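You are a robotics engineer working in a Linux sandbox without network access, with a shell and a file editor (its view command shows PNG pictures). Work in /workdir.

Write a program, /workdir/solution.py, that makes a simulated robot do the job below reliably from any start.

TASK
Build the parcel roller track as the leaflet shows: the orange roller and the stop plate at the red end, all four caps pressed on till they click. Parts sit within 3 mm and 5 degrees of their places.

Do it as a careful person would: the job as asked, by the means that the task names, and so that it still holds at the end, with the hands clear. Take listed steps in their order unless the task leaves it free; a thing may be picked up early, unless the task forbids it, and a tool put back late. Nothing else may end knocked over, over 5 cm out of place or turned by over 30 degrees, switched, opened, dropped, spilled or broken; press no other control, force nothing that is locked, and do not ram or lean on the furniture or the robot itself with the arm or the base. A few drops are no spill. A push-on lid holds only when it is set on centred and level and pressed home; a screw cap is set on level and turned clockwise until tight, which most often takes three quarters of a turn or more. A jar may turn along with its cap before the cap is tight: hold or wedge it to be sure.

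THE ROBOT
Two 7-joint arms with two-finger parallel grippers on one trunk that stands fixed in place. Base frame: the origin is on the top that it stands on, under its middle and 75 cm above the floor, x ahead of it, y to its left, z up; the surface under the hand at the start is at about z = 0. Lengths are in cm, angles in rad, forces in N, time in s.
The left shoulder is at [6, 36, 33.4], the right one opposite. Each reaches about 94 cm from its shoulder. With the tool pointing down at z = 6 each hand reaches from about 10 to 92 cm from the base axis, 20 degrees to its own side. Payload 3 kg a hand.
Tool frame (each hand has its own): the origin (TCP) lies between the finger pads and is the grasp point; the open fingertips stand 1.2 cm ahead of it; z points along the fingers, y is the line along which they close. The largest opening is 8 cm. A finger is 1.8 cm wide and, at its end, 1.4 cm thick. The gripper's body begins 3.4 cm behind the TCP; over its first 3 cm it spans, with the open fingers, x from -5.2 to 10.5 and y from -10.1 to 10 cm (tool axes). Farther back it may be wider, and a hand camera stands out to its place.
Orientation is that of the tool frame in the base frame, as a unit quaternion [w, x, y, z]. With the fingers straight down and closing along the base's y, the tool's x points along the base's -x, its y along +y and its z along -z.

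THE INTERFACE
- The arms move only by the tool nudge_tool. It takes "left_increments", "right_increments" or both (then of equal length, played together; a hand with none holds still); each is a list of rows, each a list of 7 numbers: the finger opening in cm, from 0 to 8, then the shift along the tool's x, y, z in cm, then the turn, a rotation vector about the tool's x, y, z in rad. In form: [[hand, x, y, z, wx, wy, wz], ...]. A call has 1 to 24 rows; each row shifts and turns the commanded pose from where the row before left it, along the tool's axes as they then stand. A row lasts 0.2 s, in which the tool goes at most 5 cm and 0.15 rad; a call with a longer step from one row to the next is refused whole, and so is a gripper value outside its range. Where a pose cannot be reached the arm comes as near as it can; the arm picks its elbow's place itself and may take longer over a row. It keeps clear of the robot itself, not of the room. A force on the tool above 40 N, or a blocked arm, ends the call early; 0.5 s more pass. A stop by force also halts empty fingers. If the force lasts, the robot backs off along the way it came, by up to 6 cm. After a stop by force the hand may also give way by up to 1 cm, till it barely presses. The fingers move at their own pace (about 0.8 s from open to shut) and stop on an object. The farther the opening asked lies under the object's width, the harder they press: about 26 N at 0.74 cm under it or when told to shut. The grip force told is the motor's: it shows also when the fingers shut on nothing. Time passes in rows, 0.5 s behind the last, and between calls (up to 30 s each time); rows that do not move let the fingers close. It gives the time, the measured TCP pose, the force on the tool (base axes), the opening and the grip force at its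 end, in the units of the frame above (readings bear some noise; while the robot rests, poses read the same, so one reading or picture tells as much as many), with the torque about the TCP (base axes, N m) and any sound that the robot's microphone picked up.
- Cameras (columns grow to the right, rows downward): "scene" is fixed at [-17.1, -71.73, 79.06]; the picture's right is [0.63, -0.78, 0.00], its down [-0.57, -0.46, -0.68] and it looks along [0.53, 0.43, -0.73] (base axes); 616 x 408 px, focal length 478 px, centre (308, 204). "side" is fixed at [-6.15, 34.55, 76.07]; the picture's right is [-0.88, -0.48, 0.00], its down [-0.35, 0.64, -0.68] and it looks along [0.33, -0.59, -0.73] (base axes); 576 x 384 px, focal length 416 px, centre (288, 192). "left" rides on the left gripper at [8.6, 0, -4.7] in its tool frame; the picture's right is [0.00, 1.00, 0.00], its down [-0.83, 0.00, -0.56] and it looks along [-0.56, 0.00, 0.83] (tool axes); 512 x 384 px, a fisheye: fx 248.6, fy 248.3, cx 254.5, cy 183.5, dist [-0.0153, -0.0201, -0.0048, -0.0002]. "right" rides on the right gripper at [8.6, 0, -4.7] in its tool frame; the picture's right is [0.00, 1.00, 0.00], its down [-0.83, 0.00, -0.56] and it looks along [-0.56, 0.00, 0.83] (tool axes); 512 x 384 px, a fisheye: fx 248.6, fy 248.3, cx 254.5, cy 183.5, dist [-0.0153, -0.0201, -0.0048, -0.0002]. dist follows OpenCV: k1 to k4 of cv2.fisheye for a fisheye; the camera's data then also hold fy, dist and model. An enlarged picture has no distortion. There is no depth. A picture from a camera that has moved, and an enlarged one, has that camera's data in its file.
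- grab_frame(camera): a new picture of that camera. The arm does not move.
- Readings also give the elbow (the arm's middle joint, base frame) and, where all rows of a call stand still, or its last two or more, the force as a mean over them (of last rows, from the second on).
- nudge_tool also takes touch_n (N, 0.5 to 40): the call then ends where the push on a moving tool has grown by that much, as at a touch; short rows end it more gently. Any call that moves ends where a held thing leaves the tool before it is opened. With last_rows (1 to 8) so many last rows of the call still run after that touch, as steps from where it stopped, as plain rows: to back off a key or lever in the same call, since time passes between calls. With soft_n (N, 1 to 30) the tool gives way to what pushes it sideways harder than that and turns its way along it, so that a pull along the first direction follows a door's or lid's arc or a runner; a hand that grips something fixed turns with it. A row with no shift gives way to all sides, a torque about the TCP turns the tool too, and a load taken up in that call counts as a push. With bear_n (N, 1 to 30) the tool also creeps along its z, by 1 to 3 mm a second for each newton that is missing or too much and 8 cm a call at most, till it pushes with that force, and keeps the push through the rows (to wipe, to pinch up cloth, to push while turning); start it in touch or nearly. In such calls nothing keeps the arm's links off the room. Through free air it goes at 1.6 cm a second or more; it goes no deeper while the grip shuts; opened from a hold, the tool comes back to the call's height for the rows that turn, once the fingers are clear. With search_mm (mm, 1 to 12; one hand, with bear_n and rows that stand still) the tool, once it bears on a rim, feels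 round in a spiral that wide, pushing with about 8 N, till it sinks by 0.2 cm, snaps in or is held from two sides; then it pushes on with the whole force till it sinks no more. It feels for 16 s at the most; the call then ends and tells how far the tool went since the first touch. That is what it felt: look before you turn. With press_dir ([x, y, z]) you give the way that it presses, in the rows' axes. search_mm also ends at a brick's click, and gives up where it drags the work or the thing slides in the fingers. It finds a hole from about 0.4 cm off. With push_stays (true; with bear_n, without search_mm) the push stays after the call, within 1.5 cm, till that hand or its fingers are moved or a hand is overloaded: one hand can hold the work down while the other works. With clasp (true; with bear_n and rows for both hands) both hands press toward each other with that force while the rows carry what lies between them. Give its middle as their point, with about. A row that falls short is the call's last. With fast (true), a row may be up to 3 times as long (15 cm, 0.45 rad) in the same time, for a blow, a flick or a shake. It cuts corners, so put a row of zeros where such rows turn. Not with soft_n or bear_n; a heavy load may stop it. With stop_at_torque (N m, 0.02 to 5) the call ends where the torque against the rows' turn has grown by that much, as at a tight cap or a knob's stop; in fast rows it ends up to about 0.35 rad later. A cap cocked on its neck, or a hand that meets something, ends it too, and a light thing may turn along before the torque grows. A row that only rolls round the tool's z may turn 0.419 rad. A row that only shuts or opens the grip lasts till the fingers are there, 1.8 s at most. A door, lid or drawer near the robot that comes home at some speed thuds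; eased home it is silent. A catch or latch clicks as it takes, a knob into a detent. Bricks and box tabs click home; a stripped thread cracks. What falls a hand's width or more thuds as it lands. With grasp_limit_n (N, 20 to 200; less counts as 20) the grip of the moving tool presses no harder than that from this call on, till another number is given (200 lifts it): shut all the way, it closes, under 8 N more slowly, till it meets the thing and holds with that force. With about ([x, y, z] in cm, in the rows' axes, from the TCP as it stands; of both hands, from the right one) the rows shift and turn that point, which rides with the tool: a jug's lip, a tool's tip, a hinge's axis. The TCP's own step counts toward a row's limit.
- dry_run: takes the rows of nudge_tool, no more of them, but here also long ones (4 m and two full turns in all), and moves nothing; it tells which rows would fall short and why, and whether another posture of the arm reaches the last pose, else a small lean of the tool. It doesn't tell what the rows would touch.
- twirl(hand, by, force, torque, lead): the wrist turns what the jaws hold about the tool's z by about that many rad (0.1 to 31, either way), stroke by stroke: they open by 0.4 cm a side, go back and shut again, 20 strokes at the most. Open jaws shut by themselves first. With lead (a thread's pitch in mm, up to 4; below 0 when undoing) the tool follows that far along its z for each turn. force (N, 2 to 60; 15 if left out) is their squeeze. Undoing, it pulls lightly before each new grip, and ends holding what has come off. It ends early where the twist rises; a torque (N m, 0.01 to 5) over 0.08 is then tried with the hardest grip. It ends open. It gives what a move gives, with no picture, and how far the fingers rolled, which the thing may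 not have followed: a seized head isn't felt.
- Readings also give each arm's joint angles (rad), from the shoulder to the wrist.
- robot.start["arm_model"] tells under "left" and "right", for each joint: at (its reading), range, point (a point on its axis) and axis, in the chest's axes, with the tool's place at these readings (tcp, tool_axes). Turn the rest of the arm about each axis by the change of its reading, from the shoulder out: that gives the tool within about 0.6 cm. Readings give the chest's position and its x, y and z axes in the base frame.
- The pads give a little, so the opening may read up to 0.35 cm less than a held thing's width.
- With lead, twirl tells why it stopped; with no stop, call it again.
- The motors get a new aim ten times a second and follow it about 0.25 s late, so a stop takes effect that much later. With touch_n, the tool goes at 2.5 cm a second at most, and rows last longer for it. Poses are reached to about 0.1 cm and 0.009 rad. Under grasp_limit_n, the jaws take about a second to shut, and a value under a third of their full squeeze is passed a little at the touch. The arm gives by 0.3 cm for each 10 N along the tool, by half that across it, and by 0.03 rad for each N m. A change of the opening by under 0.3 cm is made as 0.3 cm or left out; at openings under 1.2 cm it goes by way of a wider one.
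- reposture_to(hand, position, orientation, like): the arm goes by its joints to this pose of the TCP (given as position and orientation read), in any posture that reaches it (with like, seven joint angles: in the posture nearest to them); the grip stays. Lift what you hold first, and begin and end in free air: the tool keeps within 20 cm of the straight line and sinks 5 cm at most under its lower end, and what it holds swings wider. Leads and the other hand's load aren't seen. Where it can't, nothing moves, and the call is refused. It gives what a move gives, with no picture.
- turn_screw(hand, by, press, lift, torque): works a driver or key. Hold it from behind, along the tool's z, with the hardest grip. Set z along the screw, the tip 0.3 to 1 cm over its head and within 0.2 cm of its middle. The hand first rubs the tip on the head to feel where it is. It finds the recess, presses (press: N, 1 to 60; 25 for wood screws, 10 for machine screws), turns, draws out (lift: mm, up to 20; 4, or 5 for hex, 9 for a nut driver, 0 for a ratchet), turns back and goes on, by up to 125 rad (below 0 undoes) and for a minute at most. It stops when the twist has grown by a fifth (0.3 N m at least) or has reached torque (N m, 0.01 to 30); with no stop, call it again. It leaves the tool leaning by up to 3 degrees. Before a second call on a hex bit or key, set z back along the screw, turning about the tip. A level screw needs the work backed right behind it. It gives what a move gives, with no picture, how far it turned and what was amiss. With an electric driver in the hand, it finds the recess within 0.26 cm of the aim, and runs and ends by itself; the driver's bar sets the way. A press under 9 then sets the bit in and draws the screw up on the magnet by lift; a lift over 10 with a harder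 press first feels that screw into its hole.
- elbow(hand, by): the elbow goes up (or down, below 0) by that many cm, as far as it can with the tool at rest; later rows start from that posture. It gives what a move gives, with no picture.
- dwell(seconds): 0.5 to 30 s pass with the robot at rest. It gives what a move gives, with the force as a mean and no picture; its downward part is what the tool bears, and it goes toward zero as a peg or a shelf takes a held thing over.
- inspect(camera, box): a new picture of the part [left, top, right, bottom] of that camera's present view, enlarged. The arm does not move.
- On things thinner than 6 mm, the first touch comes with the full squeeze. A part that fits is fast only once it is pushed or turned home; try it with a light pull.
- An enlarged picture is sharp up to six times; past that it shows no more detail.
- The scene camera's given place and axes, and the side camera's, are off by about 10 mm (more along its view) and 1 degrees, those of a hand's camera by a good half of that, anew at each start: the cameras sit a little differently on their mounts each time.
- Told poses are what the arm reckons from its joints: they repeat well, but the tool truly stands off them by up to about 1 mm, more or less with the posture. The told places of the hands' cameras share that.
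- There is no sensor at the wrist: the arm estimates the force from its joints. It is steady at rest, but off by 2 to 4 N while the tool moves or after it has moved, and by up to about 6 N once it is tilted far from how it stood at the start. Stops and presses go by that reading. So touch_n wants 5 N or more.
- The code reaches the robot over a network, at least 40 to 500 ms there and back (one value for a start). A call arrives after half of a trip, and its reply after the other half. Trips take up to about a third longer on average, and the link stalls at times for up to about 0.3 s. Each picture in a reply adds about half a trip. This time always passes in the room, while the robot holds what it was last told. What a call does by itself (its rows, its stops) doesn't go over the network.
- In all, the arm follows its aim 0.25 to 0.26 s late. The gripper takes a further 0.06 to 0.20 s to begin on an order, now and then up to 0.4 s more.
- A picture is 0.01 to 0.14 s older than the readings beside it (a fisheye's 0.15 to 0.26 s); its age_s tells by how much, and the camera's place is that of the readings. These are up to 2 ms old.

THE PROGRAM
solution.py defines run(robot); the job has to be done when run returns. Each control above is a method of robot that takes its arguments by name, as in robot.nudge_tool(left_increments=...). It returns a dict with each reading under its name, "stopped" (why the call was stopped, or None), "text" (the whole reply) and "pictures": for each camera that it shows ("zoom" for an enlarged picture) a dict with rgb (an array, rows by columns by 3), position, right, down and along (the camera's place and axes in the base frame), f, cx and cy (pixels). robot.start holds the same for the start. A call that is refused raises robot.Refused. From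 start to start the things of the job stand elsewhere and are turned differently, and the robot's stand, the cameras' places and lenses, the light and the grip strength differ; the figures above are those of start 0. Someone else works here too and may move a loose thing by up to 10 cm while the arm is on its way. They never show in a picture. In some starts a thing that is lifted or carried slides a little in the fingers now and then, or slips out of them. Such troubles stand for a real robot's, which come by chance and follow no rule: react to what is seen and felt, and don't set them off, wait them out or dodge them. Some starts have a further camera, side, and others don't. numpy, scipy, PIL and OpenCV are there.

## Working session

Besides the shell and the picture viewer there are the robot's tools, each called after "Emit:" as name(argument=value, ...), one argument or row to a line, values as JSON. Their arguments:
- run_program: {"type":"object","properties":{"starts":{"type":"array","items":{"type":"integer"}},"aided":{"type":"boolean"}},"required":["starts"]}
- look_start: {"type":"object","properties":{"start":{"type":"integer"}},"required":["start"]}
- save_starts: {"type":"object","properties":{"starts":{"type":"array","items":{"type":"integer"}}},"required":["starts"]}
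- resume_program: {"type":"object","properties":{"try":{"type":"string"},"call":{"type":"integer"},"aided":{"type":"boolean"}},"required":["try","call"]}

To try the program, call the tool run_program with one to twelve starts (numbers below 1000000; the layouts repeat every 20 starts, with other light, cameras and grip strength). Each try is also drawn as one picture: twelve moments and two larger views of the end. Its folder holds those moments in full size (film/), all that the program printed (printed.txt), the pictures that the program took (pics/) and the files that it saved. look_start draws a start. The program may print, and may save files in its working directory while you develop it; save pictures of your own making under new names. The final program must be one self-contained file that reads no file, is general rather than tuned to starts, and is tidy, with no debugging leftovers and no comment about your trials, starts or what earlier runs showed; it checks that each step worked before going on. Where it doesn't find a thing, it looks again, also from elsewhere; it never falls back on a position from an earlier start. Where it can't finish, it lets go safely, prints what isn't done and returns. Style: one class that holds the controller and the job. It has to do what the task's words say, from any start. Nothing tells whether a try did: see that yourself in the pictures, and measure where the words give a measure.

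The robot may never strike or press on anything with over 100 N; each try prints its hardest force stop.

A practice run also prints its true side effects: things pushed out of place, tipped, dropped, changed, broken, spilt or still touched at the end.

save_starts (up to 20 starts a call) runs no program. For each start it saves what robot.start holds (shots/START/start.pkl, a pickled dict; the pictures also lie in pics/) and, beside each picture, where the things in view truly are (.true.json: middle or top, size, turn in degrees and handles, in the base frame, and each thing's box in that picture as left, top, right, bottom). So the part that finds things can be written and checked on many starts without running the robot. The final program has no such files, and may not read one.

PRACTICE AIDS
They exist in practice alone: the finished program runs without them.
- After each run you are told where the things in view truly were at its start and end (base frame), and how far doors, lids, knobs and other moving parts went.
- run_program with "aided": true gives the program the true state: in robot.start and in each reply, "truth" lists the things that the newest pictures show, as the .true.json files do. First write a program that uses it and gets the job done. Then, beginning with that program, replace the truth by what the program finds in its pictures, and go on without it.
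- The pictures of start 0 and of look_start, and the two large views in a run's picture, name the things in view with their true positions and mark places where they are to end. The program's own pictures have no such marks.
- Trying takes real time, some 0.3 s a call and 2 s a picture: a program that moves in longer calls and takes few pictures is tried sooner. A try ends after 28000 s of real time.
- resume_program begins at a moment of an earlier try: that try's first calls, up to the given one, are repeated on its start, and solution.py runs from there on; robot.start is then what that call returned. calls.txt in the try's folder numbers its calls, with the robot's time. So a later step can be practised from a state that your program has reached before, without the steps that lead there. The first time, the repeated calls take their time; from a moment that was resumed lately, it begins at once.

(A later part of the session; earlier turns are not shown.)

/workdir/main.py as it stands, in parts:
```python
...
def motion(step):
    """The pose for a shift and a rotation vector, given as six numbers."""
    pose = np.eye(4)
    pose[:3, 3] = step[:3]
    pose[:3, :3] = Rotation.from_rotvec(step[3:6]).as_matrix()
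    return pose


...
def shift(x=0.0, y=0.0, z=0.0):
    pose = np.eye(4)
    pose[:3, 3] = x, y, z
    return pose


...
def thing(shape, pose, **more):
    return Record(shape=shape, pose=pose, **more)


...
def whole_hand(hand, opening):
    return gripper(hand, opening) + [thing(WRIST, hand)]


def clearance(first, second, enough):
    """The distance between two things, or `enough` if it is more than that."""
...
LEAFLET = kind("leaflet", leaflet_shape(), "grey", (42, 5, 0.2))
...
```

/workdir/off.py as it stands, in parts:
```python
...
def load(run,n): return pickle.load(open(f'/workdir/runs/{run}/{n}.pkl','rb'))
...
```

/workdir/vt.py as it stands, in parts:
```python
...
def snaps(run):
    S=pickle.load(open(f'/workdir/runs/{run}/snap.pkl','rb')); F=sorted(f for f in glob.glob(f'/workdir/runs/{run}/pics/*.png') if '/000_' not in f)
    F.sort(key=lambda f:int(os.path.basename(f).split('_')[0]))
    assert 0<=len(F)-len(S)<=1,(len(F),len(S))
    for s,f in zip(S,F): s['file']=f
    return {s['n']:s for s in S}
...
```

```bash
cd /workdir && cat src/z_dev.py src/drops.py fl.py ob.py vt.py ed.py mk.sh mkd.sh tr.sh | head -330; ls runs | tail -20
```

```text
# ---- development wrapper
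import sys as _sys, pickle as _pk, time as _tm, traceback as _tb
_B=[None]; _TR=[None]
def _f(a,n=2): return '['+' '.join(('%.'+str(n)+'f')%x for x in np.ravel(a))+']'
def _ang(T):
    a=Rotation.from_matrix((T@turn("y",180))[:3,:3]).as_euler("ZYX",degrees=True); return a
def _ps(T): return _f(place_of(T))+_f(_ang(T),0)
def _truth(item):
    T=_TR[0]
    if not T or not hasattr(item,'kind'): return ''
    key={'rail':'rail','guide bar':'bar','blue roller':'blue','orange roller':'orange','stop plate':'stop','ramp':'ramp','cap':'cap'}[item.kind.name]
    T=[t for t in T if key in t['name'] and 'yaw' in t and 'tilt' in t]
    if not T: return ' T none'
    t=min(T,key=lambda t:np.linalg.norm(t['centre']-place_of(item.pose)))
    return ' T%s y%s t%s'%(t['centre'],t['yaw'],t['tilt'])
class _Robot:
    def __init__(s,r): s.r=r; s.start=r.start; s.Refused=r.Refused; s.n=0; s.rec=[('start',{},{a:b for a,b in r.start.items() if a not in('pictures','truth')})]
    def __getattr__(s,name):
        def call(**k):
            s.n+=1
            try: out=getattr(s.r,name)(**k)
            except s.Refused as e: print('  #%d REFUSED'%s.n,name,str(e)[:200]); s.rec.append((name,k,str(e))); raise
            s.rec.append((name,k,{a:b for a,b in out.items() if a not in('pictures','truth')})); s.last=out
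            if out.get('truth'): T=out['truth']; _TR[0]=T['things'] if isinstance(T,dict) else T
            if name=='dry_run':
                if 'every row is in reach' not in out['text']: print('  #%d dry'%s.n,out['text'][:260].replace('\n',' '))
            elif name not in('grab_frame','inspect','dwell'):
                ex=[l for l in out['text'].split('\n') if not l.startswith(('left','right_','right joints','chest','clock','stops so far'))]
                ex=' '.join(ex).replace('the force on the tool changed by as much as was asked','TOUCH').split('; the commanded')[0]
                arm=_B[0].arm; d=arm.side; p=_B[0].pose_of.__func__(Record(reading=out),arm)
                print('  #%d %.0fs %s%s F%s op%.2f J%s %s'%(s.n,out['clock'],d[0].upper(),_ps(p),_f(out[d+'_contact_force'],0),out[d+'_opening'],_f(out[d+'_joint angles'],1),ex[:300]))
            return out
        return call
def _wrap(name,after):
    f=getattr(TrackBuilder,name,None)
    if f is None: return
    def g(s,*a,**k):
        t=_tm.process_time(); _FITS.clear()
        try: r=f(s,*a,**k)
        except RuntimeError as e:
            if not getattr(e,'told',0): print('!!',name,'#%d'%s.robot.n,e,' '.join(_FITS[-6:])); e.told=1
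            raise
        m=after(s,r,*a)
        if m is not None: print(name,m,'(%.1fs)'%(_tm.process_time()-t) if _tm.process_time()-t>1.5 else '')
        return r
    setattr(TrackBuilder,name,g)
_FITS=[]; _LAST=['']; _fit=fit
def fit(*a,**k):
    r=_fit(*a,**k); _LAST[0]='%.2f/%d'%(r.support,r.merit); _FITS.append(_LAST[0]); return r
def _pp(p): return '%s%s y%.1f t%.1f'%(p.kind.name if hasattr(p,'kind') else '',_f(place_of(p.pose)),heading(p.pose),np.degrees(np.arccos(np.clip(p.pose[2,2],-1,1))))
def _plan(s,r,*a): return 'NONE' if r is None else '%s %s cost %.1f take%s put%s hold%s'%(r.take.arm.side,_pp(r.take.part),r.cost,_ps(r.take.hand),_ps(r.put.hand),_ps(r.take.grip.hold))+(' meet%s %s'%(_ps(r.meeting@r.take.grip.hold),_ps(r.meeting@r.taking)) if r.meeting is not None else '')
_wrap('calibrate_on',lambda s,r,*a:' '.join(_FITS[-6:])+_pp(Record(pose=r[0]))+' mount'+_f(step_of(s.arm.mount),3))
_wrap('set_up',lambda s,r,*a:'missing %s leaflet '%[k.name for k in KINDS if s.missing(k)]+(_pp(s.leaflet) if s.leaflet else 'NONE')+'; '+'; '.join(_pp(p) for p in s.parts))
_wrap('survey',lambda s,r,*a:'missing %s open %d'%([k.name for k in KINDS if s.missing(k)],len(s.open_steps())))
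_wrap('forget',lambda s,r,p:_sys._getframe(2).f_code.co_name+' '+_pp(p)+' '+_LAST[0]); _wrap('push_aside',lambda s,r,*a:str(r)); _wrap('press_home',lambda s,r,*a:str(r))
_wrap('find_fallen',lambda s,r,v,k,*a:'%s %s %s'%(k.name,r,_pp(s.parts[-1])+_truth(s.parts[-1]) if r else ''))
_wrap('locate_track',lambda s,r,*a:' '.join(_FITS)+' '+_pp(Record(pose=r)))
_wrap('locate_held',lambda s,r,*a:' '.join(_FITS[-3:])+' '+_pp(s.held)+' slid'+_f(place_of(s.arm.planned.hold@s.arm.grip))+_f(np.degrees(step_of(s.arm.planned.hold@s.arm.grip)[3:]),1)+_truth(s.held))
_wrap('workable_plan',_plan); _wrap('plan_handover',_plan)
_wrap('pick',lambda s,r,p:'%s %s %s'%(r,' '.join(_FITS),_truth(p.part)))
for _n in ('thread','slot_in'): _wrap(_n,lambda s,r,seat,*a:'%s h%s'%(r,_f(s.ends_over(seat))))
_wrap('press_from_above',lambda s,r,*a:'h%.2f %s'%(r,s.sounds))
_wrap('put_on_pin',lambda s,r,seat,*a:'%s h%.2f %s'%(r,s.height_over(seat),s.sounds))
_wrap('seated',lambda s,r,p,seat,*a:'%s %s %s%s'%(r,' '.join(_FITS),_pp(p),_truth(p)))
for _n in ('travel','align','place','do_step','set_down','recover','hand_over','attempt','put_away','close_on'): _wrap(_n,lambda *a:None)
_SNAP=[]; _look=TrackBuilder.look
def look(s,*a,**k):
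    a=[list(x) for x in a]; v=_look(s,*a,**k); a=a[0] if a else None; out=s.robot.last; A=s.arm
    _SNAP.append(dict(n=s.robot.n,why=_sys._getframe(1).f_code.co_name,pic={c:b for c,b in list(out['pictures'].values())[0].items() if c!='rgb'},box=a,hand=s.hand,opening=s.opening,mount=A.mount,white=A.white,offset=A.offset,side=A.side,
        bed=None if s.bed is None else s.bed.pose.copy(),leaflet=None if s.leaflet is None else s.leaflet.pose.copy(),grip=None if A.grip is None else A.grip.copy(),
        parts=[(p.kind.name,p.pose.copy(),'held' if p is s.held else 'placed' if any(p is t.part for t in s.steps) else 'loose') for p in s.parts],stands=[(k.name,t.pose.copy()) for t in s.stands for k in KINDS if k.stand is t.shape],truth=[(t['name'],list(t['centre']),t.get('yaw'),t.get('tilt')) for t in _TR[0] or [] if 'centre' in t]))
    return v
TrackBuilder.look=look
def _scenario(b): b.build()
#SCENARIO
def run(robot):
    real=_sys.stdout; _sys.stdout=open('log.txt','w',buffering=1); R=_Robot(robot); b=TrackBuilder(R); _B[0]=b; t=_tm.time()
    try: _scenario(b)
    except Exception: _tb.print_exc(file=_sys.stdout)
    print('cpu %.0f real %.0f'%(_tm.process_time(),_tm.time()-t))
    _pk.dump(_SNAP,open('snap.pkl','wb'))
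    _pk.dump([(n,k,o if isinstance(o,str) else {a:b for a,b in o.items() if a!='pictures'}) for n,k,o in R.rec],open('calls.pkl','wb'))
    _sys.stdout=real
    print('done',sum(s.part is not None for s in b.steps),'/15',*[l[3:60].strip()+';' for l in open('log.txt') if l.startswith(('!!','Stop','Trace'))][:8])
def _scenario(b):
    rng=np.random.default_rng(int(abs(b.robot.start['right_position'][0])*1000)+SALT)
    todo=KINDS_TO_DROP(rng); print('drops',todo)      # (kind, caller, fraction)
    orig=b.nudge
    def nudge(steps,**o):
        who=_sys._getframe(2).f_code.co_name
        hit=[t for t in todo if b.held is not None and t[0]==b.held.kind.name][:1]
        if hit and hit[0][1]==who and len(steps)>3:
            todo.remove(hit[0]); name,_,share=hit[0]; cut=max(0,int((len(steps)-3)*share)); arm=b.arm
            r=rows(arm,steps[:cut+2][-24:]); 
            if cut+2>24: orig(steps[:cut+2-24])
            for row in r[arm.side+'_increments'][-3:]: row[0]=min(8,b.opening+0.6)
            b.take_reading(b.robot.nudge_tool(**r,**o)); print('DROP',who,_pp(b.held))
            orig([REST]); raise RuntimeError("the part slipped in the fingers")
        return orig(steps,**o)
    b.nudge=nudge
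    if PUSH==2:
        place=b.place; count=[0]; when=rng.integers(1,5); x=rng.uniform(24,27.2)
        def pl(goal):
            count[0]+=b.held.kind is CAP
            if b.held.kind is CAP and count[0]==when:
                h=hand_pose((0,0,0),-60,30); b.travel(shift(*(np.array([x,-37.6,9.3])-place_of(h@b.arm.grip)))@h); b.set_jaws(b.opening+.6); print('DROP nook',x); raise RuntimeError("the part slipped in the fingers")
            return place(goal)
        b.place=pl
    if PUSH==1:
        plan_for=b.plan_for; state=[0]
        def pf(parts,goal):
            if parts[0].kind is BAR and state[0]==0: state[0]=1; return None
            if parts[0].kind is BAR and state[0]==1:
                state[0]=2; part=[p for p in parts if p.stray][0]; keep=b.usable_grips
                b.usable_grips=lambda p,g:keep(p,[x for x in g if abs(x.hold[0,3])>12.5]); r=b.plan_regrip(part,goal); b.usable_grips=keep; return r
            return plan_for(parts,goal)
        b.plan_for=pf
    b.build()
exec(open('/workdir/ob.py').read())
def groups(run):
    S=snaps(run); L=[s for s in S.values()]; G=[]
    calls=pickle.load(open(f'/workdir/runs/{run}/calls.pkl','rb'))
    for i,s in enumerate(L):
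        if s['why']=='close_up' and not any(st=='held' for _,_,st in s['parts']):
            if G and s['n']-G[-1][-1]['n']<9 and L[i-1] is G[-1][-1] and len(G[-1])<3: G[-1].append(s)
            else: G.append([s])
    return S,G
def crop(v,p,half=3.2,size=250,g=.6):
    c=project(v,[p])[0]; r=half*v.focal[0]/np.linalg.norm(place_of(v.pose)-p); k=size/(2*r)
    M=np.array([[k,0,size/2-k*c[0]],[0,k,size/2-k*c[1]]]); return cv2.warpAffine(np.clip((v.rgb/255)**g*255,0,255).astype(np.uint8),M,(size,size),flags=cv2.INTER_CUBIC)
import pickle,sys,glob,os,time
exec(open('/workdir/vt.py').read().replace("open('/workdir/src/c_find.py').read())","open('/workdir/src/c_find.py').read()+open('/workdir/src/d_job.py').read())"))
class Fake:
    Refused=KeyError
    def __init__(s,k=0): s.start=pickle.load(open(f'/workdir/shots/{k}/start.pkl','rb'))
def builder(s):
    b=TrackBuilder(Fake()); b.arm.mount=s['mount']; b.arm.white=s['white']; bed=s['bed']; b.bed=thing(BED.shape,bed)
    b.steps=steps_of_leaflet(-1)
    b.stands=[thing(KN[k].stand,p) for k,p in s.get('stands',[])]; b.leaflet=thing(LEAFLET.shape,s['leaflet']); b.parts=sthings(s)[1:]
    for p in b.parts:
        if p.state=='placed': min([t for t in b.steps if t.kind is p.kind],key=lambda t:np.linalg.norm(place_of(bed@t.seat)-place_of(p.pose))).part=p
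    return b
def margin(h):
    a=h[:3,2]; t=place_of(h)-21*a-np.array([6,-36,33.4]); l=t@a; s=np.linalg.norm(t-l*a); return np.hypot(s-8.8,l)-21.3
def ps(T): return '%s%s'%(np.round(place_of(T),1),np.round(Rotation.from_matrix((T@turn('y',180))[:3,:3]).as_euler('ZYX',degrees=True)))
import pickle,glob,os,sys,time
exec(open('/workdir/src/a_geo.py').read()+open('/workdir/src/b_vis.py').read()+open('/workdir/src/c_find.py').read())
np.set_printoptions(precision=3,suppress=True,linewidth=200)
def ld(run,n,mount=np.eye(4),white=None,op=8):
    p=pickle.load(open(f'/workdir/runs/{run}/{n}.pkl','rb')); H=np.eye(4); H[:3,3],H[:3,:3]=p['right_pose']
    return make_view(p,H,op,mount,white)
def tr(run,n): return pickle.load(open(f'/workdir/runs/{run}/{n}.truth','rb'))
def show(view,bodies,others=(),sc=1,col=(255,0,255),gam=.7):
    im=cv2.resize(np.clip((view.rgb/255)**gam*255,0,255).astype(np.uint8),None,fx=sc,fy=sc,interpolation=cv2.INTER_CUBIC)
    for b in bodies:
        e=visible_edges(view,[b],[o for o in others if o is not b],5000)
        for u,v in (e.pixels+.5)*sc-.5: im[int(round(v)),int(round(u))]=col
    return im
def save(name,ims,cols):
    h=max(i.shape[0] for i in ims);w=max(i.shape[1] for i in ims); M=np.zeros((h*((len(ims)+cols-1)//cols),w*cols,3),np.uint8)
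    for k,i in enumerate(ims): M[k//cols*h:k//cols*h+i.shape[0],k%cols*w:k%cols*w+i.shape[1]]=i
    cv2.imwrite('/workdir/v/'+name+'.png',M[:,:,::-1])
RUNS=['012_start%d'%i for i in (2,3,4,5,7,8,9,10,11,12)]+['011_start1']
BP=shift(23.6,-24,1.4)@turn('z',-90)
import json
from PIL import Image
def lp(n,run='015_start0'):
    p=json.load(open(f'/workdir/runs/{run}/pics/{n}.json')); p['rgb']=np.array(Image.open(f'/workdir/runs/{run}/pics/{n}.png').convert('RGB')); return p
KN={k.name:k for k in (RAIL,BAR,BLUE_ROLLER,ORANGE_ROLLER,PLATE,RAMP,CAP)}
def snaps(run):
    S=pickle.load(open(f'/workdir/runs/{run}/snap.pkl','rb')); F=sorted(f for f in glob.glob(f'/workdir/runs/{run}/pics/*.png') if '/000_' not in f)
    F.sort(key=lambda f:int(os.path.basename(f).split('_')[0]))
    assert 0<=len(F)-len(S)<=1,(len(F),len(S))
    for s,f in zip(S,F): s['file']=f
    return {s['n']:s for s in S}
def sv(s,mount=None):
    p=dict(s['pic']); p['rgb']=np.array(Image.open(s['file']).convert('RGB')); return make_view(p,Record(mount=s['mount'] if mount is None else mount,white=s['white'],offset=s.get('offset',np.eye(4))),s['hand'],s['opening'])
def sthings(s):
    T=[thing(KN[k].shape,p,kind=KN[k],state=st,stray=False) for k,p,st in s['parts']]
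    return [thing(BED.shape,s['bed'],kind=BED,state='bed')]+T
def sub(p,*pairs):
    p='/workdir/src/'+p+'.py'; s=open(p).read()
    for a,b in pairs:
        assert s.count(a)==1,(p,a,s.count(a)); s=s.replace(a,b)
    open(p,'w').write(s)
def between(p,a,b,new):
    p='/workdir/src/'+p+'.py'; s=open(p).read(); i=s.index(a); j=s.index(b,i+1); open(p,'w').write(s[:i]+new+s[j:])
#!/bin/bash
cd /workdir; cat src/a_geo.py src/b_vis.py src/c_find.py src/d_job.py > main.py; if [ "$1" = final ]; then cp main.py solution.py; else cat main.py src/z_dev.py > solution.py; fi; python -c "
import time;t=time.time();import solution;print('import',round(time.time()-t,1))"
#!/bin/bash
# mkd.sh salt 'python expr of rng' : dev build with injected drops
cd /workdir; ./mk.sh >/dev/null; python - "$1" "$2" "$3" <<'P'
import sys
s=open('solution.py').read().replace('#SCENARIO','PUSH=%s\nSALT=%s\nKINDS_TO_DROP=lambda rng:%s\n'%(sys.argv[3] or 0,sys.argv[1],sys.argv[2])+open('src/drops.py').read()); open('solution.py','w').write(s)
P
python -c "import solution;print('ok')"
#!/bin/bash
# tr.sh run : trouble lines only
grep -E '^(DROP|!!|forget|survey|find_fallen|press_home|push_aside|cpu|plan_handover [lr]|The track|Not done|Stopped|Trace)' runs/$1/log.txt | grep -v 'the part slipped in the fingers\|forget attempt' | sed -E 's/ \([0-9.]+s\)//; s/ hold\[.*//' | cut -c1-${W:-150} | uniq | head -${N:-40}
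036_start47
036_start48
036_start49
036_start50
036_start51
036_start52
036_start53
036_start54
037_start44
037_start52
038_start44
039_start44
040_start26
040_start30
040_start44
040_start52
041_start30
041_start44
041_start47
041_start52
```

```bash
cd /workdir && cat src/b_vis.py
```

```text
# ------------------------------------------------------------------------------- pictures

# Colour classes in log chromaticity: direction (degrees), its tolerance, least strength.
HUES = {"red": (-10, 18, 0.55), "orange": (-49, 15, 0.65), "yellow": (-79, 14, 0.68),
        "green": (-149, 22, 0.33), "blue": (135, 25, 0.3)}


def chroma(rgb):
    logs = np.log(rgb + 4)
    return np.stack([logs[..., 0] - logs[..., 1], logs[..., 2] - logs[..., 1]], axis=-1)


def white_of(rgb):
    """The colour of white things (gripper, paper) in a picture."""
    pixels = rgb.reshape(-1, 3)
    pixels = pixels[pixels.max(axis=1) < 250]
    least = pixels.min(axis=1)
    return np.median(pixels[least > np.percentile(least, 93)], axis=0)


def ramp_up(value, middle, width):
    return np.clip(0.5 + (value - middle) / width, 0, 1)


def likeness(rgb, colour, white):
    """How well pixels match a colour class, from 0 to 1."""
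    tint = chroma(rgb) - chroma(white)
    strength = np.linalg.norm(tint, axis=-1)
    if colour in HUES:
        direction, tolerance, least = HUES[colour]
        angle = np.degrees(np.arctan2(tint[..., 1], tint[..., 0]))
        off = np.abs((angle - direction + 180) % 360 - 180)
        return ramp_up(strength, least, 0.2) * ramp_up(-off, -tolerance, 10)
    plain = ramp_up(tint[..., 1], -0.14, 0.12) * ramp_up(-strength, -0.33, 0.12)
    light = rgb.mean(axis=-1) / white.mean()
    if colour == "bright":
        return plain * ramp_up(light, 0.52, 0.14)
    if colour == "black":
        return ramp_up(tint[..., 1], -0.2, 0.12) * ramp_up(-strength, -0.33, 0.12) \
            * ramp_up(-light, -0.36, 0.14)
    return plain


def make_view(picture, arm, hand, opening):
    """A picture with its camera pose, corrected for how the camera sits on its mount."""
    told = np.eye(4)
    told[:3] = np.array([picture[key] for key in ("right", "down", "along", "position")]).T
    told[:3, :3] = Rotation.from_matrix(told[:3, :3]).as_matrix()
    told = arm.offset @ told
    rgb = cv2.GaussianBlur(np.asarray(picture["rgb"], np.float32), (0, 0), 0.8)
    return Record(rgb=rgb, told=told, pose=told @ arm.mount, gripper=gripper(hand, opening),
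                  focal=np.array([picture["f"], picture.get("fy", picture["f"])]),
                  centre=np.array([picture["cx"], picture["cy"]]),
                  bend=picture["dist"] if picture.get("model") == "fisheye" else None,
                  white=white_of(rgb) if arm.white is None else arm.white)


def project(view, points, pose=None):
    local = apply(inverse(view.pose if pose is None else pose), points)
    if view.bend is None:
        flat = local[:, :2] / np.maximum(local[:, 2:], 1e-3)
    else:
        radius = np.linalg.norm(local[:, :2], axis=1) + 1e-9
        angle = np.arctan2(radius, local[:, 2])
        bent = angle * np.polyval([*view.bend[::-1], 1], np.minimum(angle, 1.3) ** 2)
        flat = local[:, :2] * (bent / radius)[:, None]
    return view.centre + view.focal * flat


def in_picture(view, pixels, border=4):
    height, width = view.rgb.shape[:2]
    inside = ((pixels >= border) & (pixels < np.array([width, height]) - border)).all(axis=1)
    if view.bend is not None:
        inside &= np.linalg.norm(pixels - view.centre, axis=1) < 0.98 * view.focal[0]
    return inside


def colours_at(view, pixels):
    """Samples the picture at a two-dimensional array of pixel places."""
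    return cv2.remap(view.rgb, pixels.astype(np.float32), None, cv2.INTER_LINEAR,
                     borderMode=cv2.BORDER_REPLICATE)


def visible_edges(view, body, others, limit=450):
    """Edge samples of the body that the view shows: outlines, creases and marks."""
    eye = place_of(view.pose)
    found = []
    for item in body:
        shape, axes = item.shape, item.pose[:3, :3].T
        sight = apply(inverse(item.pose), eye) - shape.points
        sight /= np.linalg.norm(sight, axis=1, keepdims=True)
        one, two = (shape.one * sight).sum(axis=1), (shape.two * sight).sum(axis=1)
        outline = (one > 0) != (two > 0)
        keep = outline | (shape.sharp & (one > 0.1) & (two > 0.1))
        outward = shape.outward
        if "metal" in shape.colours:    # its sides mirror what is around, so only tops count
            first, second = shape.one @ axes[:, 2] > 0.7, shape.two @ axes[:, 2] > 0.7
            keep = outline = (first & (one > 0.1)) | (second & (two > 0.1))
            outward = np.where((first != second)[:, None],
                               np.where(first[:, None], shape.two, shape.one), outward)
        found.append((apply(item.pose, shape.points[keep]), shape.tangents[keep] @ axes,
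                      outward[keep] @ axes, shape.colours[keep], outline[keep], shape.sharp[keep],
                      (one == two)[keep]))
    points, tangents, outward, colours, outline, sharp, mark = map(np.concatenate, zip(*found))
    pixels = project(view, points)
    keep = np.flatnonzero(in_picture(view, pixels))
    keep = keep[~hidden(eye, points[keep], body, -0.02)]
    keep = keep[~hidden(eye, points[keep], [*view.gripper, *others], 0.08)]
    if len(keep) > limit:
        keep = keep[np.linspace(0, len(keep) - 1, limit).astype(int)]
    points, pixels = points[keep], pixels[keep]
    slopes = np.stack([project(view, points + 0.01 * axis) - pixels for axis in np.eye(3)], 2) / 0.01
    run = np.einsum("nij,nj->ni", slopes, tangents[keep])
    normals = np.c_[-run[:, 1], run[:, 0]] / (np.linalg.norm(run, axis=1, keepdims=True) + 1e-9)
    pull = np.einsum("ni,nij->nj", normals, slopes)
    side = np.where((pull * outward[keep]).sum(axis=1) < 0, -1, 1)[:, None]
    sheen = 0.3 * np.linalg.norm(pull, axis=1) * ~sharp[keep]   # round rims mirror what is near
    return Record(points=points, pixels=pixels, normals=normals * side, pull=pull * side,
                  colours=colours[keep], outline=outline[keep], mark=mark[keep],
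                  inset=np.maximum(2.5, sheen))


def edge_candidates(view, edges, reach, count=4):
    """The likeliest edges along each sample's normal: their offsets (px) and weights."""
    def sample(distances):
        line = edges.pixels[:, None] + distances[..., None] * edges.normals[:, None]
        aside = 1.2 * edges.normals[:, None, ::-1] * [-1, 1]
        return sum(colours_at(view, line + k * aside) for k in (-1, 0, 1)) / 3

    steps = np.arange(-np.ceil(reach) - 3, np.ceil(reach) + 3.1, 0.5)
    profile, inside = sample(steps), sample(steps[6:-6] - edges.inset[:, None])
    contrast = np.linalg.norm(profile[:, 4:] - profile[:, :-4], axis=2)
    before, here, after = contrast[:, 3:-5], contrast[:, 4:-4], contrast[:, 5:-3]
    weights = here ** 2 / (here ** 2 + (5 + 0.06 * profile[:, 6:-6].mean(axis=2)) ** 2)
    weights *= (here > before) & (here >= after) & (weights > 0.15)
    for colour in set(edges.colours) - {""}:
        rows = edges.colours == colour
        weights[rows] *= 0.15 + 0.85 * likeness(inside[rows], colour, view.white)
    offsets = steps[6:-6] + 0.25 * (before - after) / np.minimum(before - 2 * here + after, -1e-6)
    best = np.argsort(-weights, axis=1)[:, :count]
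    weights = np.take_along_axis(weights, best, 1)
    return np.take_along_axis(offsets, best, 1) * (weights > 0), weights


def consensus(rates, offsets, weights, prior, starts, blurs):
    """Climbs from each start to the step that most edges agree on; returns the best one."""
    def agreement(steps, blur):
        misses = offsets - (steps @ rates.T)[:, :, None]
        return weights * np.exp(-0.5 * (misses / blur) ** 2)

    def merit(steps, blur):
        votes = np.log(agreement(steps, blur).max(axis=2) + 0.15).sum(axis=1)
        return votes - ((steps - prior) ** 2).sum(axis=1)

    steps = starts[np.argsort(-merit(starts, blurs[0]))[:24]]
    for blur in blurs:
        agree = agreement(steps, blur)
        total = (agree.sum(axis=2) + 0.15) * max(1.0, blur) ** 2
        normal = (rates.T * (agree.sum(axis=2) / total)[:, None]) @ rates + np.eye(len(prior))
        right = ((agree * offsets).sum(axis=2) / total) @ rates + prior
        steps = np.linalg.solve(normal, right[:, :, None])[:, :, 0]
    best = np.argmax(merit(steps, blurs[-1]))
    return steps[best], agreement(steps[best:best + 1], blurs[-1])[0]


def doubled(points, pixels, normals):
    """Which samples were matched to the same bit of an edge as a far one of the same model."""
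    apart = pixels[:, None] - pixels
    same = (np.linalg.norm(apart, axis=2) < 5) & (np.abs((apart * normals[:, None]).sum(axis=2)) < 1.5)
    return (same & (np.linalg.norm(points[:, None] - points, axis=2) > 1)).any(axis=1)


def fit(views, body, others, spread, frame=None):
    """Moves a rigid group of things so that its edges meet those in the views.

    `spread` tells how uncertain the pose is, as shifts and turns in the axes of `frame`
    (by default the base axes at the first thing). The result holds the correcting motion,
    the first thing's new pose, the share of edges that were found and the matches.
    """
    frame = shift(*place_of(body[0].pose)) if frame is None else frame
    scale = np.r_[spread, 0.25]                 # the last one: outlines seem grown by blur (px)
    random = np.random.default_rng(0)
    state, result = np.zeros(7), Record(move=np.eye(4), pose=body[0].pose, support=0.0, merit=0)
    for wide in (1.0, 0.3, 0.0):
        moved = [thing(item.shape, result.move @ item.pose) for item in body]
        pivot = apply(result.move, place_of(frame))
        found = []
        for view in views:
            edges = visible_edges(view, moved, others)
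            if len(edges.points) < 8:
                continue
            rates = np.c_[edges.pull @ frame[:3, :3],
                          np.cross(edges.points - pivot, edges.pull) @ frame[:3, :3],
                          edges.outline] * scale
            reach = min(2.2 * wide * np.percentile(np.linalg.norm(rates, axis=1), 90), 40) + 3
            offsets, weights = edge_candidates(view, edges, reach)
            offsets -= (edges.outline * state[6] * scale[6])[:, None]
            found.append(Record(view=view, edges=edges, rates=rates, offsets=offsets,
                                weights=weights, reach=reach))
        if not found:
            return result
        rates, offsets, weights = (np.vstack([getattr(f, key) for f in found])
                                   for key in ("rates", "offsets", "weights"))
        starts = wide * random.normal(size=(int(400 * wide) + 1, 7))
        starts[0] = 0
        first = max(1.2, np.mean([f.reach for f in found]) / 6)
        blurs = np.r_[np.geomspace(first, 1.0, 8), 0.8, 0.8]
        step, agree = consensus(rates, offsets, weights, -state, starts, blurs)
        state += step
        matched = apply(inverse(result.pose), np.vstack([f.edges.points for f in found]))
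        result.move = frame @ motion(state[:6] * scale[:6]) @ inverse(frame)
        result.pose = result.move @ body[0].pose
    outline = np.concatenate([f.edges.outline for f in found])
    offset = np.take_along_axis(offsets, agree.argmax(axis=1)[:, None], 1) + \
        (outline * state[6] * scale[6])[:, None]
    normals = np.vstack([f.edges.normals for f in found])
    good = agree.max(axis=1) > 0.15
    pixels = np.vstack([f.edges.pixels for f in found]) + offset * normals
    result.matches = Record(points=matched[good], pixels=pixels[good], normals=normals[good])
    result.support = good[outline].mean() if outline.any() else 0.0
    source = np.concatenate([np.full(len(f.rates), k) for k, f in enumerate(found)])
    twice = sum(doubled(*(values[good & (source == k)] for values in (matched, pixels, normals))).sum()
                for k in range(len(found)))
    expected = outline | np.concatenate([f.edges.mark for f in found])
    result.merit = int(good.sum() - (~good & expected).sum() - twice / 2)
    return result


def clear_best(fits):
    """The best of some fits, where a later one has to be clearly better than an earlier one."""
    best = fits[0]
    for other in fits[1:]:
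        if other.merit > best.merit + 0.04 * abs(best.merit) + 2:
            best = other
    return best


def calibrate(views, matches, bed_pose):
    """Finds how the camera sits on its mount, and where the bed lies, from several views."""
    wobble = np.array([0.04, 0.04, 0.04, 0.001, 0.001, 0.001])   # of the told poses
    spread = np.r_[0.6, 0.6, 0.6, 0.02, 0.02, 0.02, 2, 2, 0.1, 0.005, 0.005, 0.1]

    def misses(state):
        mount, bed = motion(state[:6] * spread[:6]), bed_pose @ motion(state[6:12] * spread[6:])
        rows = []
        for view, match, error in zip(views, matches, state[12:].reshape(-1, 6)):
            pixels = project(view, apply(bed, match.points), view.told @ mount @ motion(error * wobble))
            miss = ((pixels - match.pixels) * match.normals).sum(axis=1)
            rows.append(miss / (1 + miss ** 2) ** 0.25)
        return np.concatenate([*rows, state])

    state = least_squares(misses, np.zeros(12 + 6 * len(views)), method="lm").x
    return motion(state[:6] * spread[:6]), bed_pose @ motion(state[6:12] * spread[6:])
```

```bash
cd /workdir && grep -E '^set_up' runs/041_start47/log.txt | cut -c1-120; grep -hE '^set_up' runs/036_*/log.txt runs/035_*/log.txt | cut -c1-70; awk '/#11[2-9][0-9] |#120[0-9] /' runs/041_start47/log.txt | cut -c1-200 | tail -32
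```

```text
set_up missing [] leaflet [46.50 -24.52 0.41] y-91.2 t1.5; stop plate[40.29 -13.50 3.91] y90.1 t0.0; ramp[41.52 -27.88 2
  #1124 1949s R[13.46 -75.71 11.86][0 34 0] F[3 -5 -3] op7.98 J[-2.2 0.3 1.0 2.5 -1.0 1.0 -0.5] 
  #1129 1956s R[15.64 -84.74 11.78][40 34 -0] F[1 -2 -2] op7.98 J[-2.2 0.4 1.0 2.4 -1.5 0.8 -0.8] 
  #1136 1964s R[26.10 -65.98 29.97][-45 34 -0] F[0 -3 -3] op7.98 J[-2.1 -0.4 1.1 2.3 0.1 1.6 -0.4] 
  #1140 1971s R[22.01 -12.01 30.10][70 34 1] F[2 -2 -2] op7.98 J[-0.4 -1.2 1.2 2.5 0.5 1.8 -1.0] 
  #1144 1975s R[25.99 12.04 29.97][60 34 -0] F[3 -4 -2] op7.98 J[-1.0 -0.9 1.7 1.6 0.7 2.0 -0.4] 
  #1149 1987s R[30.11 -23.63 11.79][0 34 0] F[2 -4 -3] op7.98 J[-1.1 -1.0 1.6 2.7 1.0 1.6 -0.5] 
  #1154 1992s R[17.10 -17.55 11.75][40 34 -0] F[4 -3 -2] op7.98 J[-0.4 -1.0 1.5 2.8 1.0 1.5 -0.6] 
  #1159 1997s R[25.07 -32.48 11.76][0 34 -0] F[-1 -1 -3] op7.98 J[-1.1 -1.0 1.5 2.9 0.9 1.5 -0.6] 
  #1164 2013s R[35.76 -46.05 11.75][-0 34 0] F[-2 -2 -3] op7.98 J[-1.8 -1.0 1.7 2.5 0.8 1.4 -0.9] 
  #1169 2017s R[27.01 -37.15 11.71][0 34 -0] F[4 -4 -4] op7.98 J[-1.3 -1.0 1.6 2.8 0.9 1.4 -0.8] 
  #1174 2021s R[40.81 -37.18 11.80][-0 34 -0] F[-1 -4 -1] op7.98 J[-1.7 -1.0 1.7 2.4 0.8 1.5 -0.7] 
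  #1179 2075s R[52.29 9.52 11.97][120 34 -0] F[-0 -5 -2] op7.98 J[-1.4 -1.1 2.1 1.6 0.4 1.1 -1.4] 
  #1184 2079s R[46.58 1.23 11.78][80 34 -0] F[2 -3 -2] op7.98 J[-1.4 -1.1 2.0 1.8 0.6 1.4 -1.0] 
  #1189 2086s R[52.31 -4.32 11.79][120 34 0] F[-2 -2 -2] op7.98 J[-1.3 -1.0 2.0 2.1 0.4 0.8 -1.6] 
  #1194 2104s R[26.84 -31.61 14.48][7 32 -1] F[7 0 -2] op7.94 J[-1.0 -1.0 1.4 2.9 0.8 1.4 -0.6] stopped in row 22 (right hand): the force on the tool passed its limit at 48 N (the readings are from af
!! travel #1194 the arm was stopped on its way 
  #1195 2107s R[26.86 -31.55 18.49][7 32 -1] F[1 -2 -2] op7.98 J[-0.9 -1.0 1.2 2.8 0.7 1.6 -0.6] 
  #1197 2109s R[35.88 -31.56 23.51][7 33 -1] F[1 -3 0] op7.98 J[-1.2 -0.9 1.3 2.5 0.6 1.6 -0.6] 
  #1198 2111s R[35.88 -31.54 23.53][7 33 -1] F[2 -4 -2] op7.98 J[-0.5 -0.3 0.7 2.6 0.2 1.4 -0.1] right hand out of reach, approached as far as the arm can: row 1
  #1200 2114s R[35.98 -52.05 25.95][-0 34 -0] F[0 -2 -1] op7.98 J[-0.8 -0.2 0.4 2.5 -0.1 1.4 -0.3] 
  #1204 2119s R[36.00 -23.97 26.08][-0 34 -0] F[1 -5 -3] op7.98 J[-0.5 -0.3 0.7 2.5 0.3 1.5 0.1] 
  #1208 2124s R[36.13 4.02 26.10][0 34 0] F[0 -5 -1] op7.98 J[-0.2 0.3 1.0 2.0 0.2 1.3 0.8] grep: runs/036_*/log.txt: No such file or directory
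grep: runs/035_*/log.txt: No such file or directory
```

```bash
cd /workdir && ls runs/041_start47 runs/036_start47 | head -20; N=70 ./tr.sh 041_start47; grep -c . runs/041_start47/printed.txt; cat runs/041_start47/printed.txt | cut -c1-400 | tail -5
```

```text
runs/036_start47:
calls.txt
film
film.png
pics
printed.txt
solution.py

runs/041_start47:
calls.pkl
calls.txt
film
film.png
log.txt
pics
printed.txt
snap.pkl
solution.py
forget push_aside ramp[41.52 -27.88 2.16] y-84.5 t0.0 0.95/311 
push_aside True
find_fallen ramp True ramp[37.79 -28.21 2.16] y-84.5 t0.0 T[37.9, -28.2, 2.2] y6.0 t0
survey missing [] open 8
DROP travel cap[23.24 -37.72 10.33] y-20.0 t0.4
find_fallen cap False 
survey missing ['cap'] open 4
DROP nook 26.630674179568643
find_fallen cap False 
survey missing ['cap'] open 3
find_fallen cap False 
survey missing ['cap'] open 2
!! attempt #1025 the part was not found 
find_fallen cap False 
!! travel #1194 the arm was stopped on its way 
find_fallen cap False 
!! travel #1373 the arm was stopped on its way 
!! travel #1422 the arm was stopped on its way 
!! travel #1513 the arm was stopped on its way 
!! travel #1602 the arm was stopped on its way 
!! travel #1698 the arm was stopped on its way 
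find_fallen cap False 
!! travel #1849 the arm was stopped on its way 
!! travel #1895 the arm was stopped on its way 
find_fallen cap False 
survey missing ['cap'] open 2
!! attempt #2107 the part was not found 
!! travel #2156 the arm was stopped on its way 
!! travel #2205 the arm was stopped on its way 
!! do_step #2206 a cap could not be put in its place 
Stopped: a cap could not be put in its place
Not done: cap, cap
cpu 1523 real 6074
1
done 13 /15 travel #477 the part slipped in the fingers; attempt #641 the part slipped in the fingers; attempt #1025 the part was not found; travel #1194 the arm was stopped on its way; travel #1373 the arm was stopped on its way; travel #1422 the arm was stopped on its way; travel #1513 the arm was stopped on its way; travel #1602 the arm was stopped on its way;
```

```bash
cd /workdir && N=50 ./tr.sh 041_start30; echo; N=50 ./tr.sh 041_start52; python - <<'E'
import json,glob
for k in (0,7,12):
    T=json.load(open(glob.glob(f'shots/{k}/pics/*scene*.true.json')[0]))
    T=T['things'] if isinstance(T,dict) else T
    print(k,[(t['name'],t.get('centre') or t.get('top'),t.get('size')) for t in T if not any(w in t['name'] for w in ('rail','roller','cap','bar','ramp','stop'))])
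E
```

```text
DROP travel cap[23.27 -31.09 10.27] y7.3 t0.4
find_fallen cap False 
survey missing ['cap'] open 4
DROP nook 25.122193032887004
find_fallen cap True cap[24.88 -42.21 1.49] y-159.8 t179.3 T[25.0, -42.2, 1.5] y-107.0 t180
find_fallen cap False 
survey missing ['cap'] open 4
!! travel #887 there is no free way 
find_fallen cap False 
find_fallen cap True cap[48.65 -4.18 1.28] y79.5 t109.9 T[34.8, -15.5, 1.5] y-80.0 t0
survey missing [] open 3
!! pick #1171 the hand met something on its way down 0.89/60
forget survey cap[48.65 -4.18 1.28] y79.5 t109.9 0.00/0 
find_fallen cap True cap[24.75 -42.22 1.49] y47.0 t179.2 T[24.9, -42.2, 1.5] y-110.0 t180
find_fallen cap False 
survey missing ['cap'] open 2
forget set_down cap[29.68 1.24 2.16] y0.0 t112.0 0.66/29 
find_fallen cap True cap[30.53 1.85 1.59] y137.2 t90.1 T[30.6, 1.8, 1.6] y90.0 t90
find_fallen cap False 
find_fallen cap True cap[48.79 -43.39 0.87] y-71.2 t81.2 T[27.4, -30.5, 2.4] y179.0 t86
survey missing [] open 2
forget set_down cap[29.68 1.24 2.14] y180.0 t20.0 0.65/43 
forget survey cap[48.79 -43.39 0.87] y-71.2 t81.2 0.00/0 
find_fallen cap True cap[49.17 -43.75 0.96] y-72.5 t85.1 T[27.4, -30.5, 2.4] y179.0 t86
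find_fallen cap True cap[31.00 1.40 1.49] y72.2 t0.1 T[31.0, 1.3, 1.5] y36.0 t0
survey missing [] open 2
push_aside False
!! attempt #1891 there is no way to take the part 
find_fallen cap False 
survey missing ['cap'] open 1
!! attempt #2118 the part was not found 
find_fallen cap False 
survey missing ['cap'] open 1
!! attempt #2336 the part was not found 
find_fallen cap False 
survey missing ['cap'] open 1
!! attempt #2585 the part was not found 
find_fallen cap False 
survey missing ['cap'] open 1
!! attempt #2824 the part was not found 
find_fallen cap True cap[51.74 -43.28 1.07] y92.9 t84.8 T[29.4, -37.4, 7.3] y-16.0 t0
survey missing [] open 1
push_aside False
!! attempt #2872 there is no way to take the part 
find_fallen cap True cap[49.42 -43.73 0.87] y93.1 t84.2 T[29.4, -37.4, 7.3] y-16.0 t0
survey missing [] open 1
push_aside False
!! attempt #2996 there is no way to take the part 
find_fallen cap True cap[49.44 -43.82 1.06] y92.3 t84.8 T[29.4, -37.4, 7.3] y-16.0 t0
survey missing [] open 1

DROP travel cap[26.29 -27.01 10.21] y23.3 t0.3
find_fallen cap True cap[38.76 -25.81 1.73] y-91.8 t85.0 T[38.7, -25.9, 1.6] y-1.0 t86
survey missing [] open 4
DROP nook 25.13244790305432
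find_fallen cap False 
survey missing ['cap'] open 2
forget set_down cap[29.84 1.32 2.02] y-90.0 t90.0 0.62/35 
find_fallen cap True cap[29.67 1.24 1.63] y0.8 t86.9 T[29.6, 1.1, 1.6] y90.0 t86
find_fallen cap False 
find_fallen cap True cap[27.85 -14.61 7.69] y84.6 t77.9 T[17.8, -10.6, 7.3] y75.0 t0
survey missing [] open 2
!! pick #936 the part is no longer where it was 0.08/-40
find_fallen cap False 
survey missing ['cap'] open 2
forget set_down cap[29.84 1.32 2.17] y0.0 t20.0 0.62/33 
find_fallen cap True cap[28.38 1.32 1.56] y-8.1 t0.1 T[28.3, 1.2, 1.5] y60.0 t0
find_fallen cap False 
survey missing ['cap'] open 2
find_fallen cap False 
survey missing ['cap'] open 1
!! attempt #1834 the part was not found 
find_fallen cap False 
survey missing ['cap'] open 1
!! attempt #2100 the part was not found 
find_fallen cap False 
find_fallen cap True cap[19.63 -17.59 6.81] y89.8 t83.5 T[17.8, -10.6, 7.3] y75.0 t0
survey missing [] open 1
!! pick #2372 the part is no longer where it was 0.40/-3
find_fallen cap False 
survey missing ['cap'] open 1
!! attempt #2655 the part was not found 
find_fallen cap False 
survey missing ['cap'] open 1
!! attempt #2908 the part was not found 
find_fallen cap False 
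survey missing ['cap'] open 1
!! attempt #3186 the part was not found 
find_fallen cap False 
survey missing ['cap'] open 1
!! attempt #3496 the part was not found 
find_fallen cap False 
survey missing ['cap'] open 1
!! attempt #3732 the part was not found 
find_fallen cap False 
survey missing ['cap'] open 1
!! attempt #4012 the part was not found 
find_fallen cap False 
survey missing ['cap'] open 1
!! attempt #4248 the part was not found 
find_fallen cap False 
0 [('track leaflet', [55.2, -24.0, 13.3], [42.0, 19.3, 26.5])]
7 [('track leaflet', [55.2, -24.0, 13.3], [42.0, 19.3, 26.5])]
12 [('track leaflet', [55.2, -24.0, 13.3], [42.0, 19.3, 26.5])]
```

```bash
cd /workdir && cat > t50.py <<'E'
exec(open('/workdir/ob.py').read())
def P(o,d):
    p=shift(*o[d+'_position']); p[:3,:3]=Rotation.from_quat(np.roll(o[d+'_orientation'],-1)).as_matrix(); return p
for run in sys.argv[1:]:
    C=pickle.load(open(f'runs/{run}/calls.pkl','rb')); S=list(snaps(run).values()); L=thing(LEAFLET.shape,S[-1]['leaflet'])
    prev=None; out=[]; low=[]
    for n,(name,k,o) in enumerate(C):
        if isinstance(o,str) or 'right_position' not in o: continue
        if name=='nudge_tool' and prev is not None:
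            for d in ('left','right'):
                if d+'_increments' in k:
                    h=P(prev,d); best=9
                    for r in k[d+'_increments']:
                        h=h@motion(np.array(r[1:])); best=min(best,*(clearance(m,L,3) for m in whole_hand(h,r[0])))
                    if best<1.2: out.append((n,d[0],round(best,1)))
                    e=np.array(o[d+'_elbow']); low.append((round(e[2]),n,d[0],tuple(e.round())))
        prev=o
    print(run,out[:30]); print('   lowest elbows',sorted(low)[:3])
E
python t50.py 041_start47 041_start30 041_start44 037_start52
```

```text
041_start47 [(370, 'r', np.float64(0.9)), (371, 'r', np.float64(0.8)), (372, 'r', np.float64(1.1)), (472, 'r', np.float64(0.5)), (473, 'r', np.float64(0.5)), (474, 'r', np.float64(0.8)), (526, 'r', np.float64(0.7)), (531, 'r', np.float64(0.7)), (605, 'r', np.float64(0.7)), (606, 'r', np.float64(0.6)), (607, 'r', np.float64(0.9)), (809, 'r', np.float64(0.9)), (814, 'r', np.float64(1.0)), (1008, 'r', np.float64(0.8)), (1013, 'r', np.float64(0.7)), (1074, 'r', np.float64(0.5)), (1079, 'r', np.float64(0.6)), (1084, 'r', np.float64(0.8)), (1089, 'r', np.float64(0.8)), (1179, 'r', np.float64(0.5)), (1189, 'r', np.float64(0.7)), (1194, 'r', np.float64(-0.3)), (1213, 'r', np.float64(1.2)), (1243, 'r', np.float64(0.4)), (1248, 'r', np.float64(0.3)), (1253, 'r', np.float64(1.0)), (1273, 'r', np.float64(0.9)), (1278, 'r', np.float64(0.9)), (1293, 'r', np.float64(-0.1)), (1298, 'r', np.float64(0.5))]
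   lowest elbows [(44, 1179, 'r', (np.float64(8.0), np.float64(-5.0), np.float64(44.0))), (46, 1184, 'r', (np.float64(8.0), np.float64(-6.0), np.float64(46.0))), (47, 764, 'r', (np.float64(-10.0), np.float64(-61.0), np.float64(47.0)))]
041_start30 [(316, 'r', np.float64(0.1)), (317, 'r', np.float64(0.2)), (318, 'r', np.float64(0.4)), (345, 'r', np.float64(0.3)), (346, 'r', np.float64(0.3)), (347, 'r', np.float64(0.6)), (448, 'r', np.float64(0.5)), (449, 'r', np.float64(0.6)), (450, 'r', np.float64(0.8)), (558, 'r', np.float64(1.0)), (563, 'r', np.float64(0.1)), (568, 'r', np.float64(0.1)), (600, 'r', np.float64(1.0)), (601, 'r', np.float64(1.1)), (602, 'r', np.float64(1.1)), (604, 'r', np.float64(1.0)), (812, 'r', np.float64(0.3)), (817, 'r', np.float64(0.4)), (821, 'r', np.float64(1.1)), (843, 'l', np.float64(0.3)), (844, 'l', np.float64(0.2)), (845, 'l', np.float64(0.5)), (931, 'r', np.float64(0.2)), (936, 'r', np.float64(0.2)), (976, 'r', np.float64(0.1)), (981, 'r', np.float64(0.1)), (996, 'r', np.float64(0.7)), (1001, 'r', np.float64(0.5)), (1011, 'r', np.float64(0.5)), (1111, 'r', np.float64(1.2))]
   lowest elbows [(32, 1294, 'r', (np.float64(38.0), np.float64(-32.0), np.float64(32.0))), (36, 1282, 'r', (np.float64(38.0), np.float64(-35.0), np.float64(36.0))), (37, 858, 'l', (np.float64(24.0), np.float64(9.0), np.float64(37.0)))]
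041_start44 [(308, 'r', np.float64(0.2)), (309, 'r', np.float64(0.2)), (310, 'r', np.float64(0.5)), (340, 'r', np.float64(0.7)), (341, 'r', np.float64(0.7)), (342, 'r', np.float64(1.1)), (431, 'r', np.float64(0.9)), (434, 'r', np.float64(0.9)), (447, 'r', np.float64(0.9)), (448, 'r', np.float64(1.0)), (449, 'r', np.float64(1.1)), (451, 'r', np.float64(1.0)), (512, 'r', np.float64(0.2)), (513, 'r', np.float64(0.4)), (514, 'r', np.float64(0.6))]
   lowest elbows [(50, 373, 'r', (np.float64(33.0), np.float64(-27.0), np.float64(50.0))), (50, 374, 'r', (np.float64(33.0), np.float64(-27.0), np.float64(50.0))), (52, 375, 'r', (np.float64(32.0), np.float64(-28.0), np.float64(52.0)))]
037_start52 [(306, 'r', np.float64(0.0)), (307, 'r', np.float64(0.1)), (308, 'r', np.float64(0.1)), (309, 'r', np.float64(0.5)), (343, 'r', np.float64(0.1)), (344, 'r', np.float64(0.1)), (345, 'r', np.float64(0.3)), (375, 'r', np.float64(0.3)), (376, 'r', np.float64(0.3)), (377, 'r', np.float64(0.7)), (481, 'r', np.float64(0.4)), (482, 'r', np.float64(0.4)), (483, 'r', np.float64(0.7))]
   lowest elbows [(50, 409, 'r', (np.float64(33.0), np.float64(-27.0), np.float64(50.0))), (50, 410, 'r', (np.float64(33.0), np.float64(-27.0), np.float64(50.0))), (51, 481, 'r', (np.float64(32.0), np.float64(-28.0), np.float64(51.0)))]
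```

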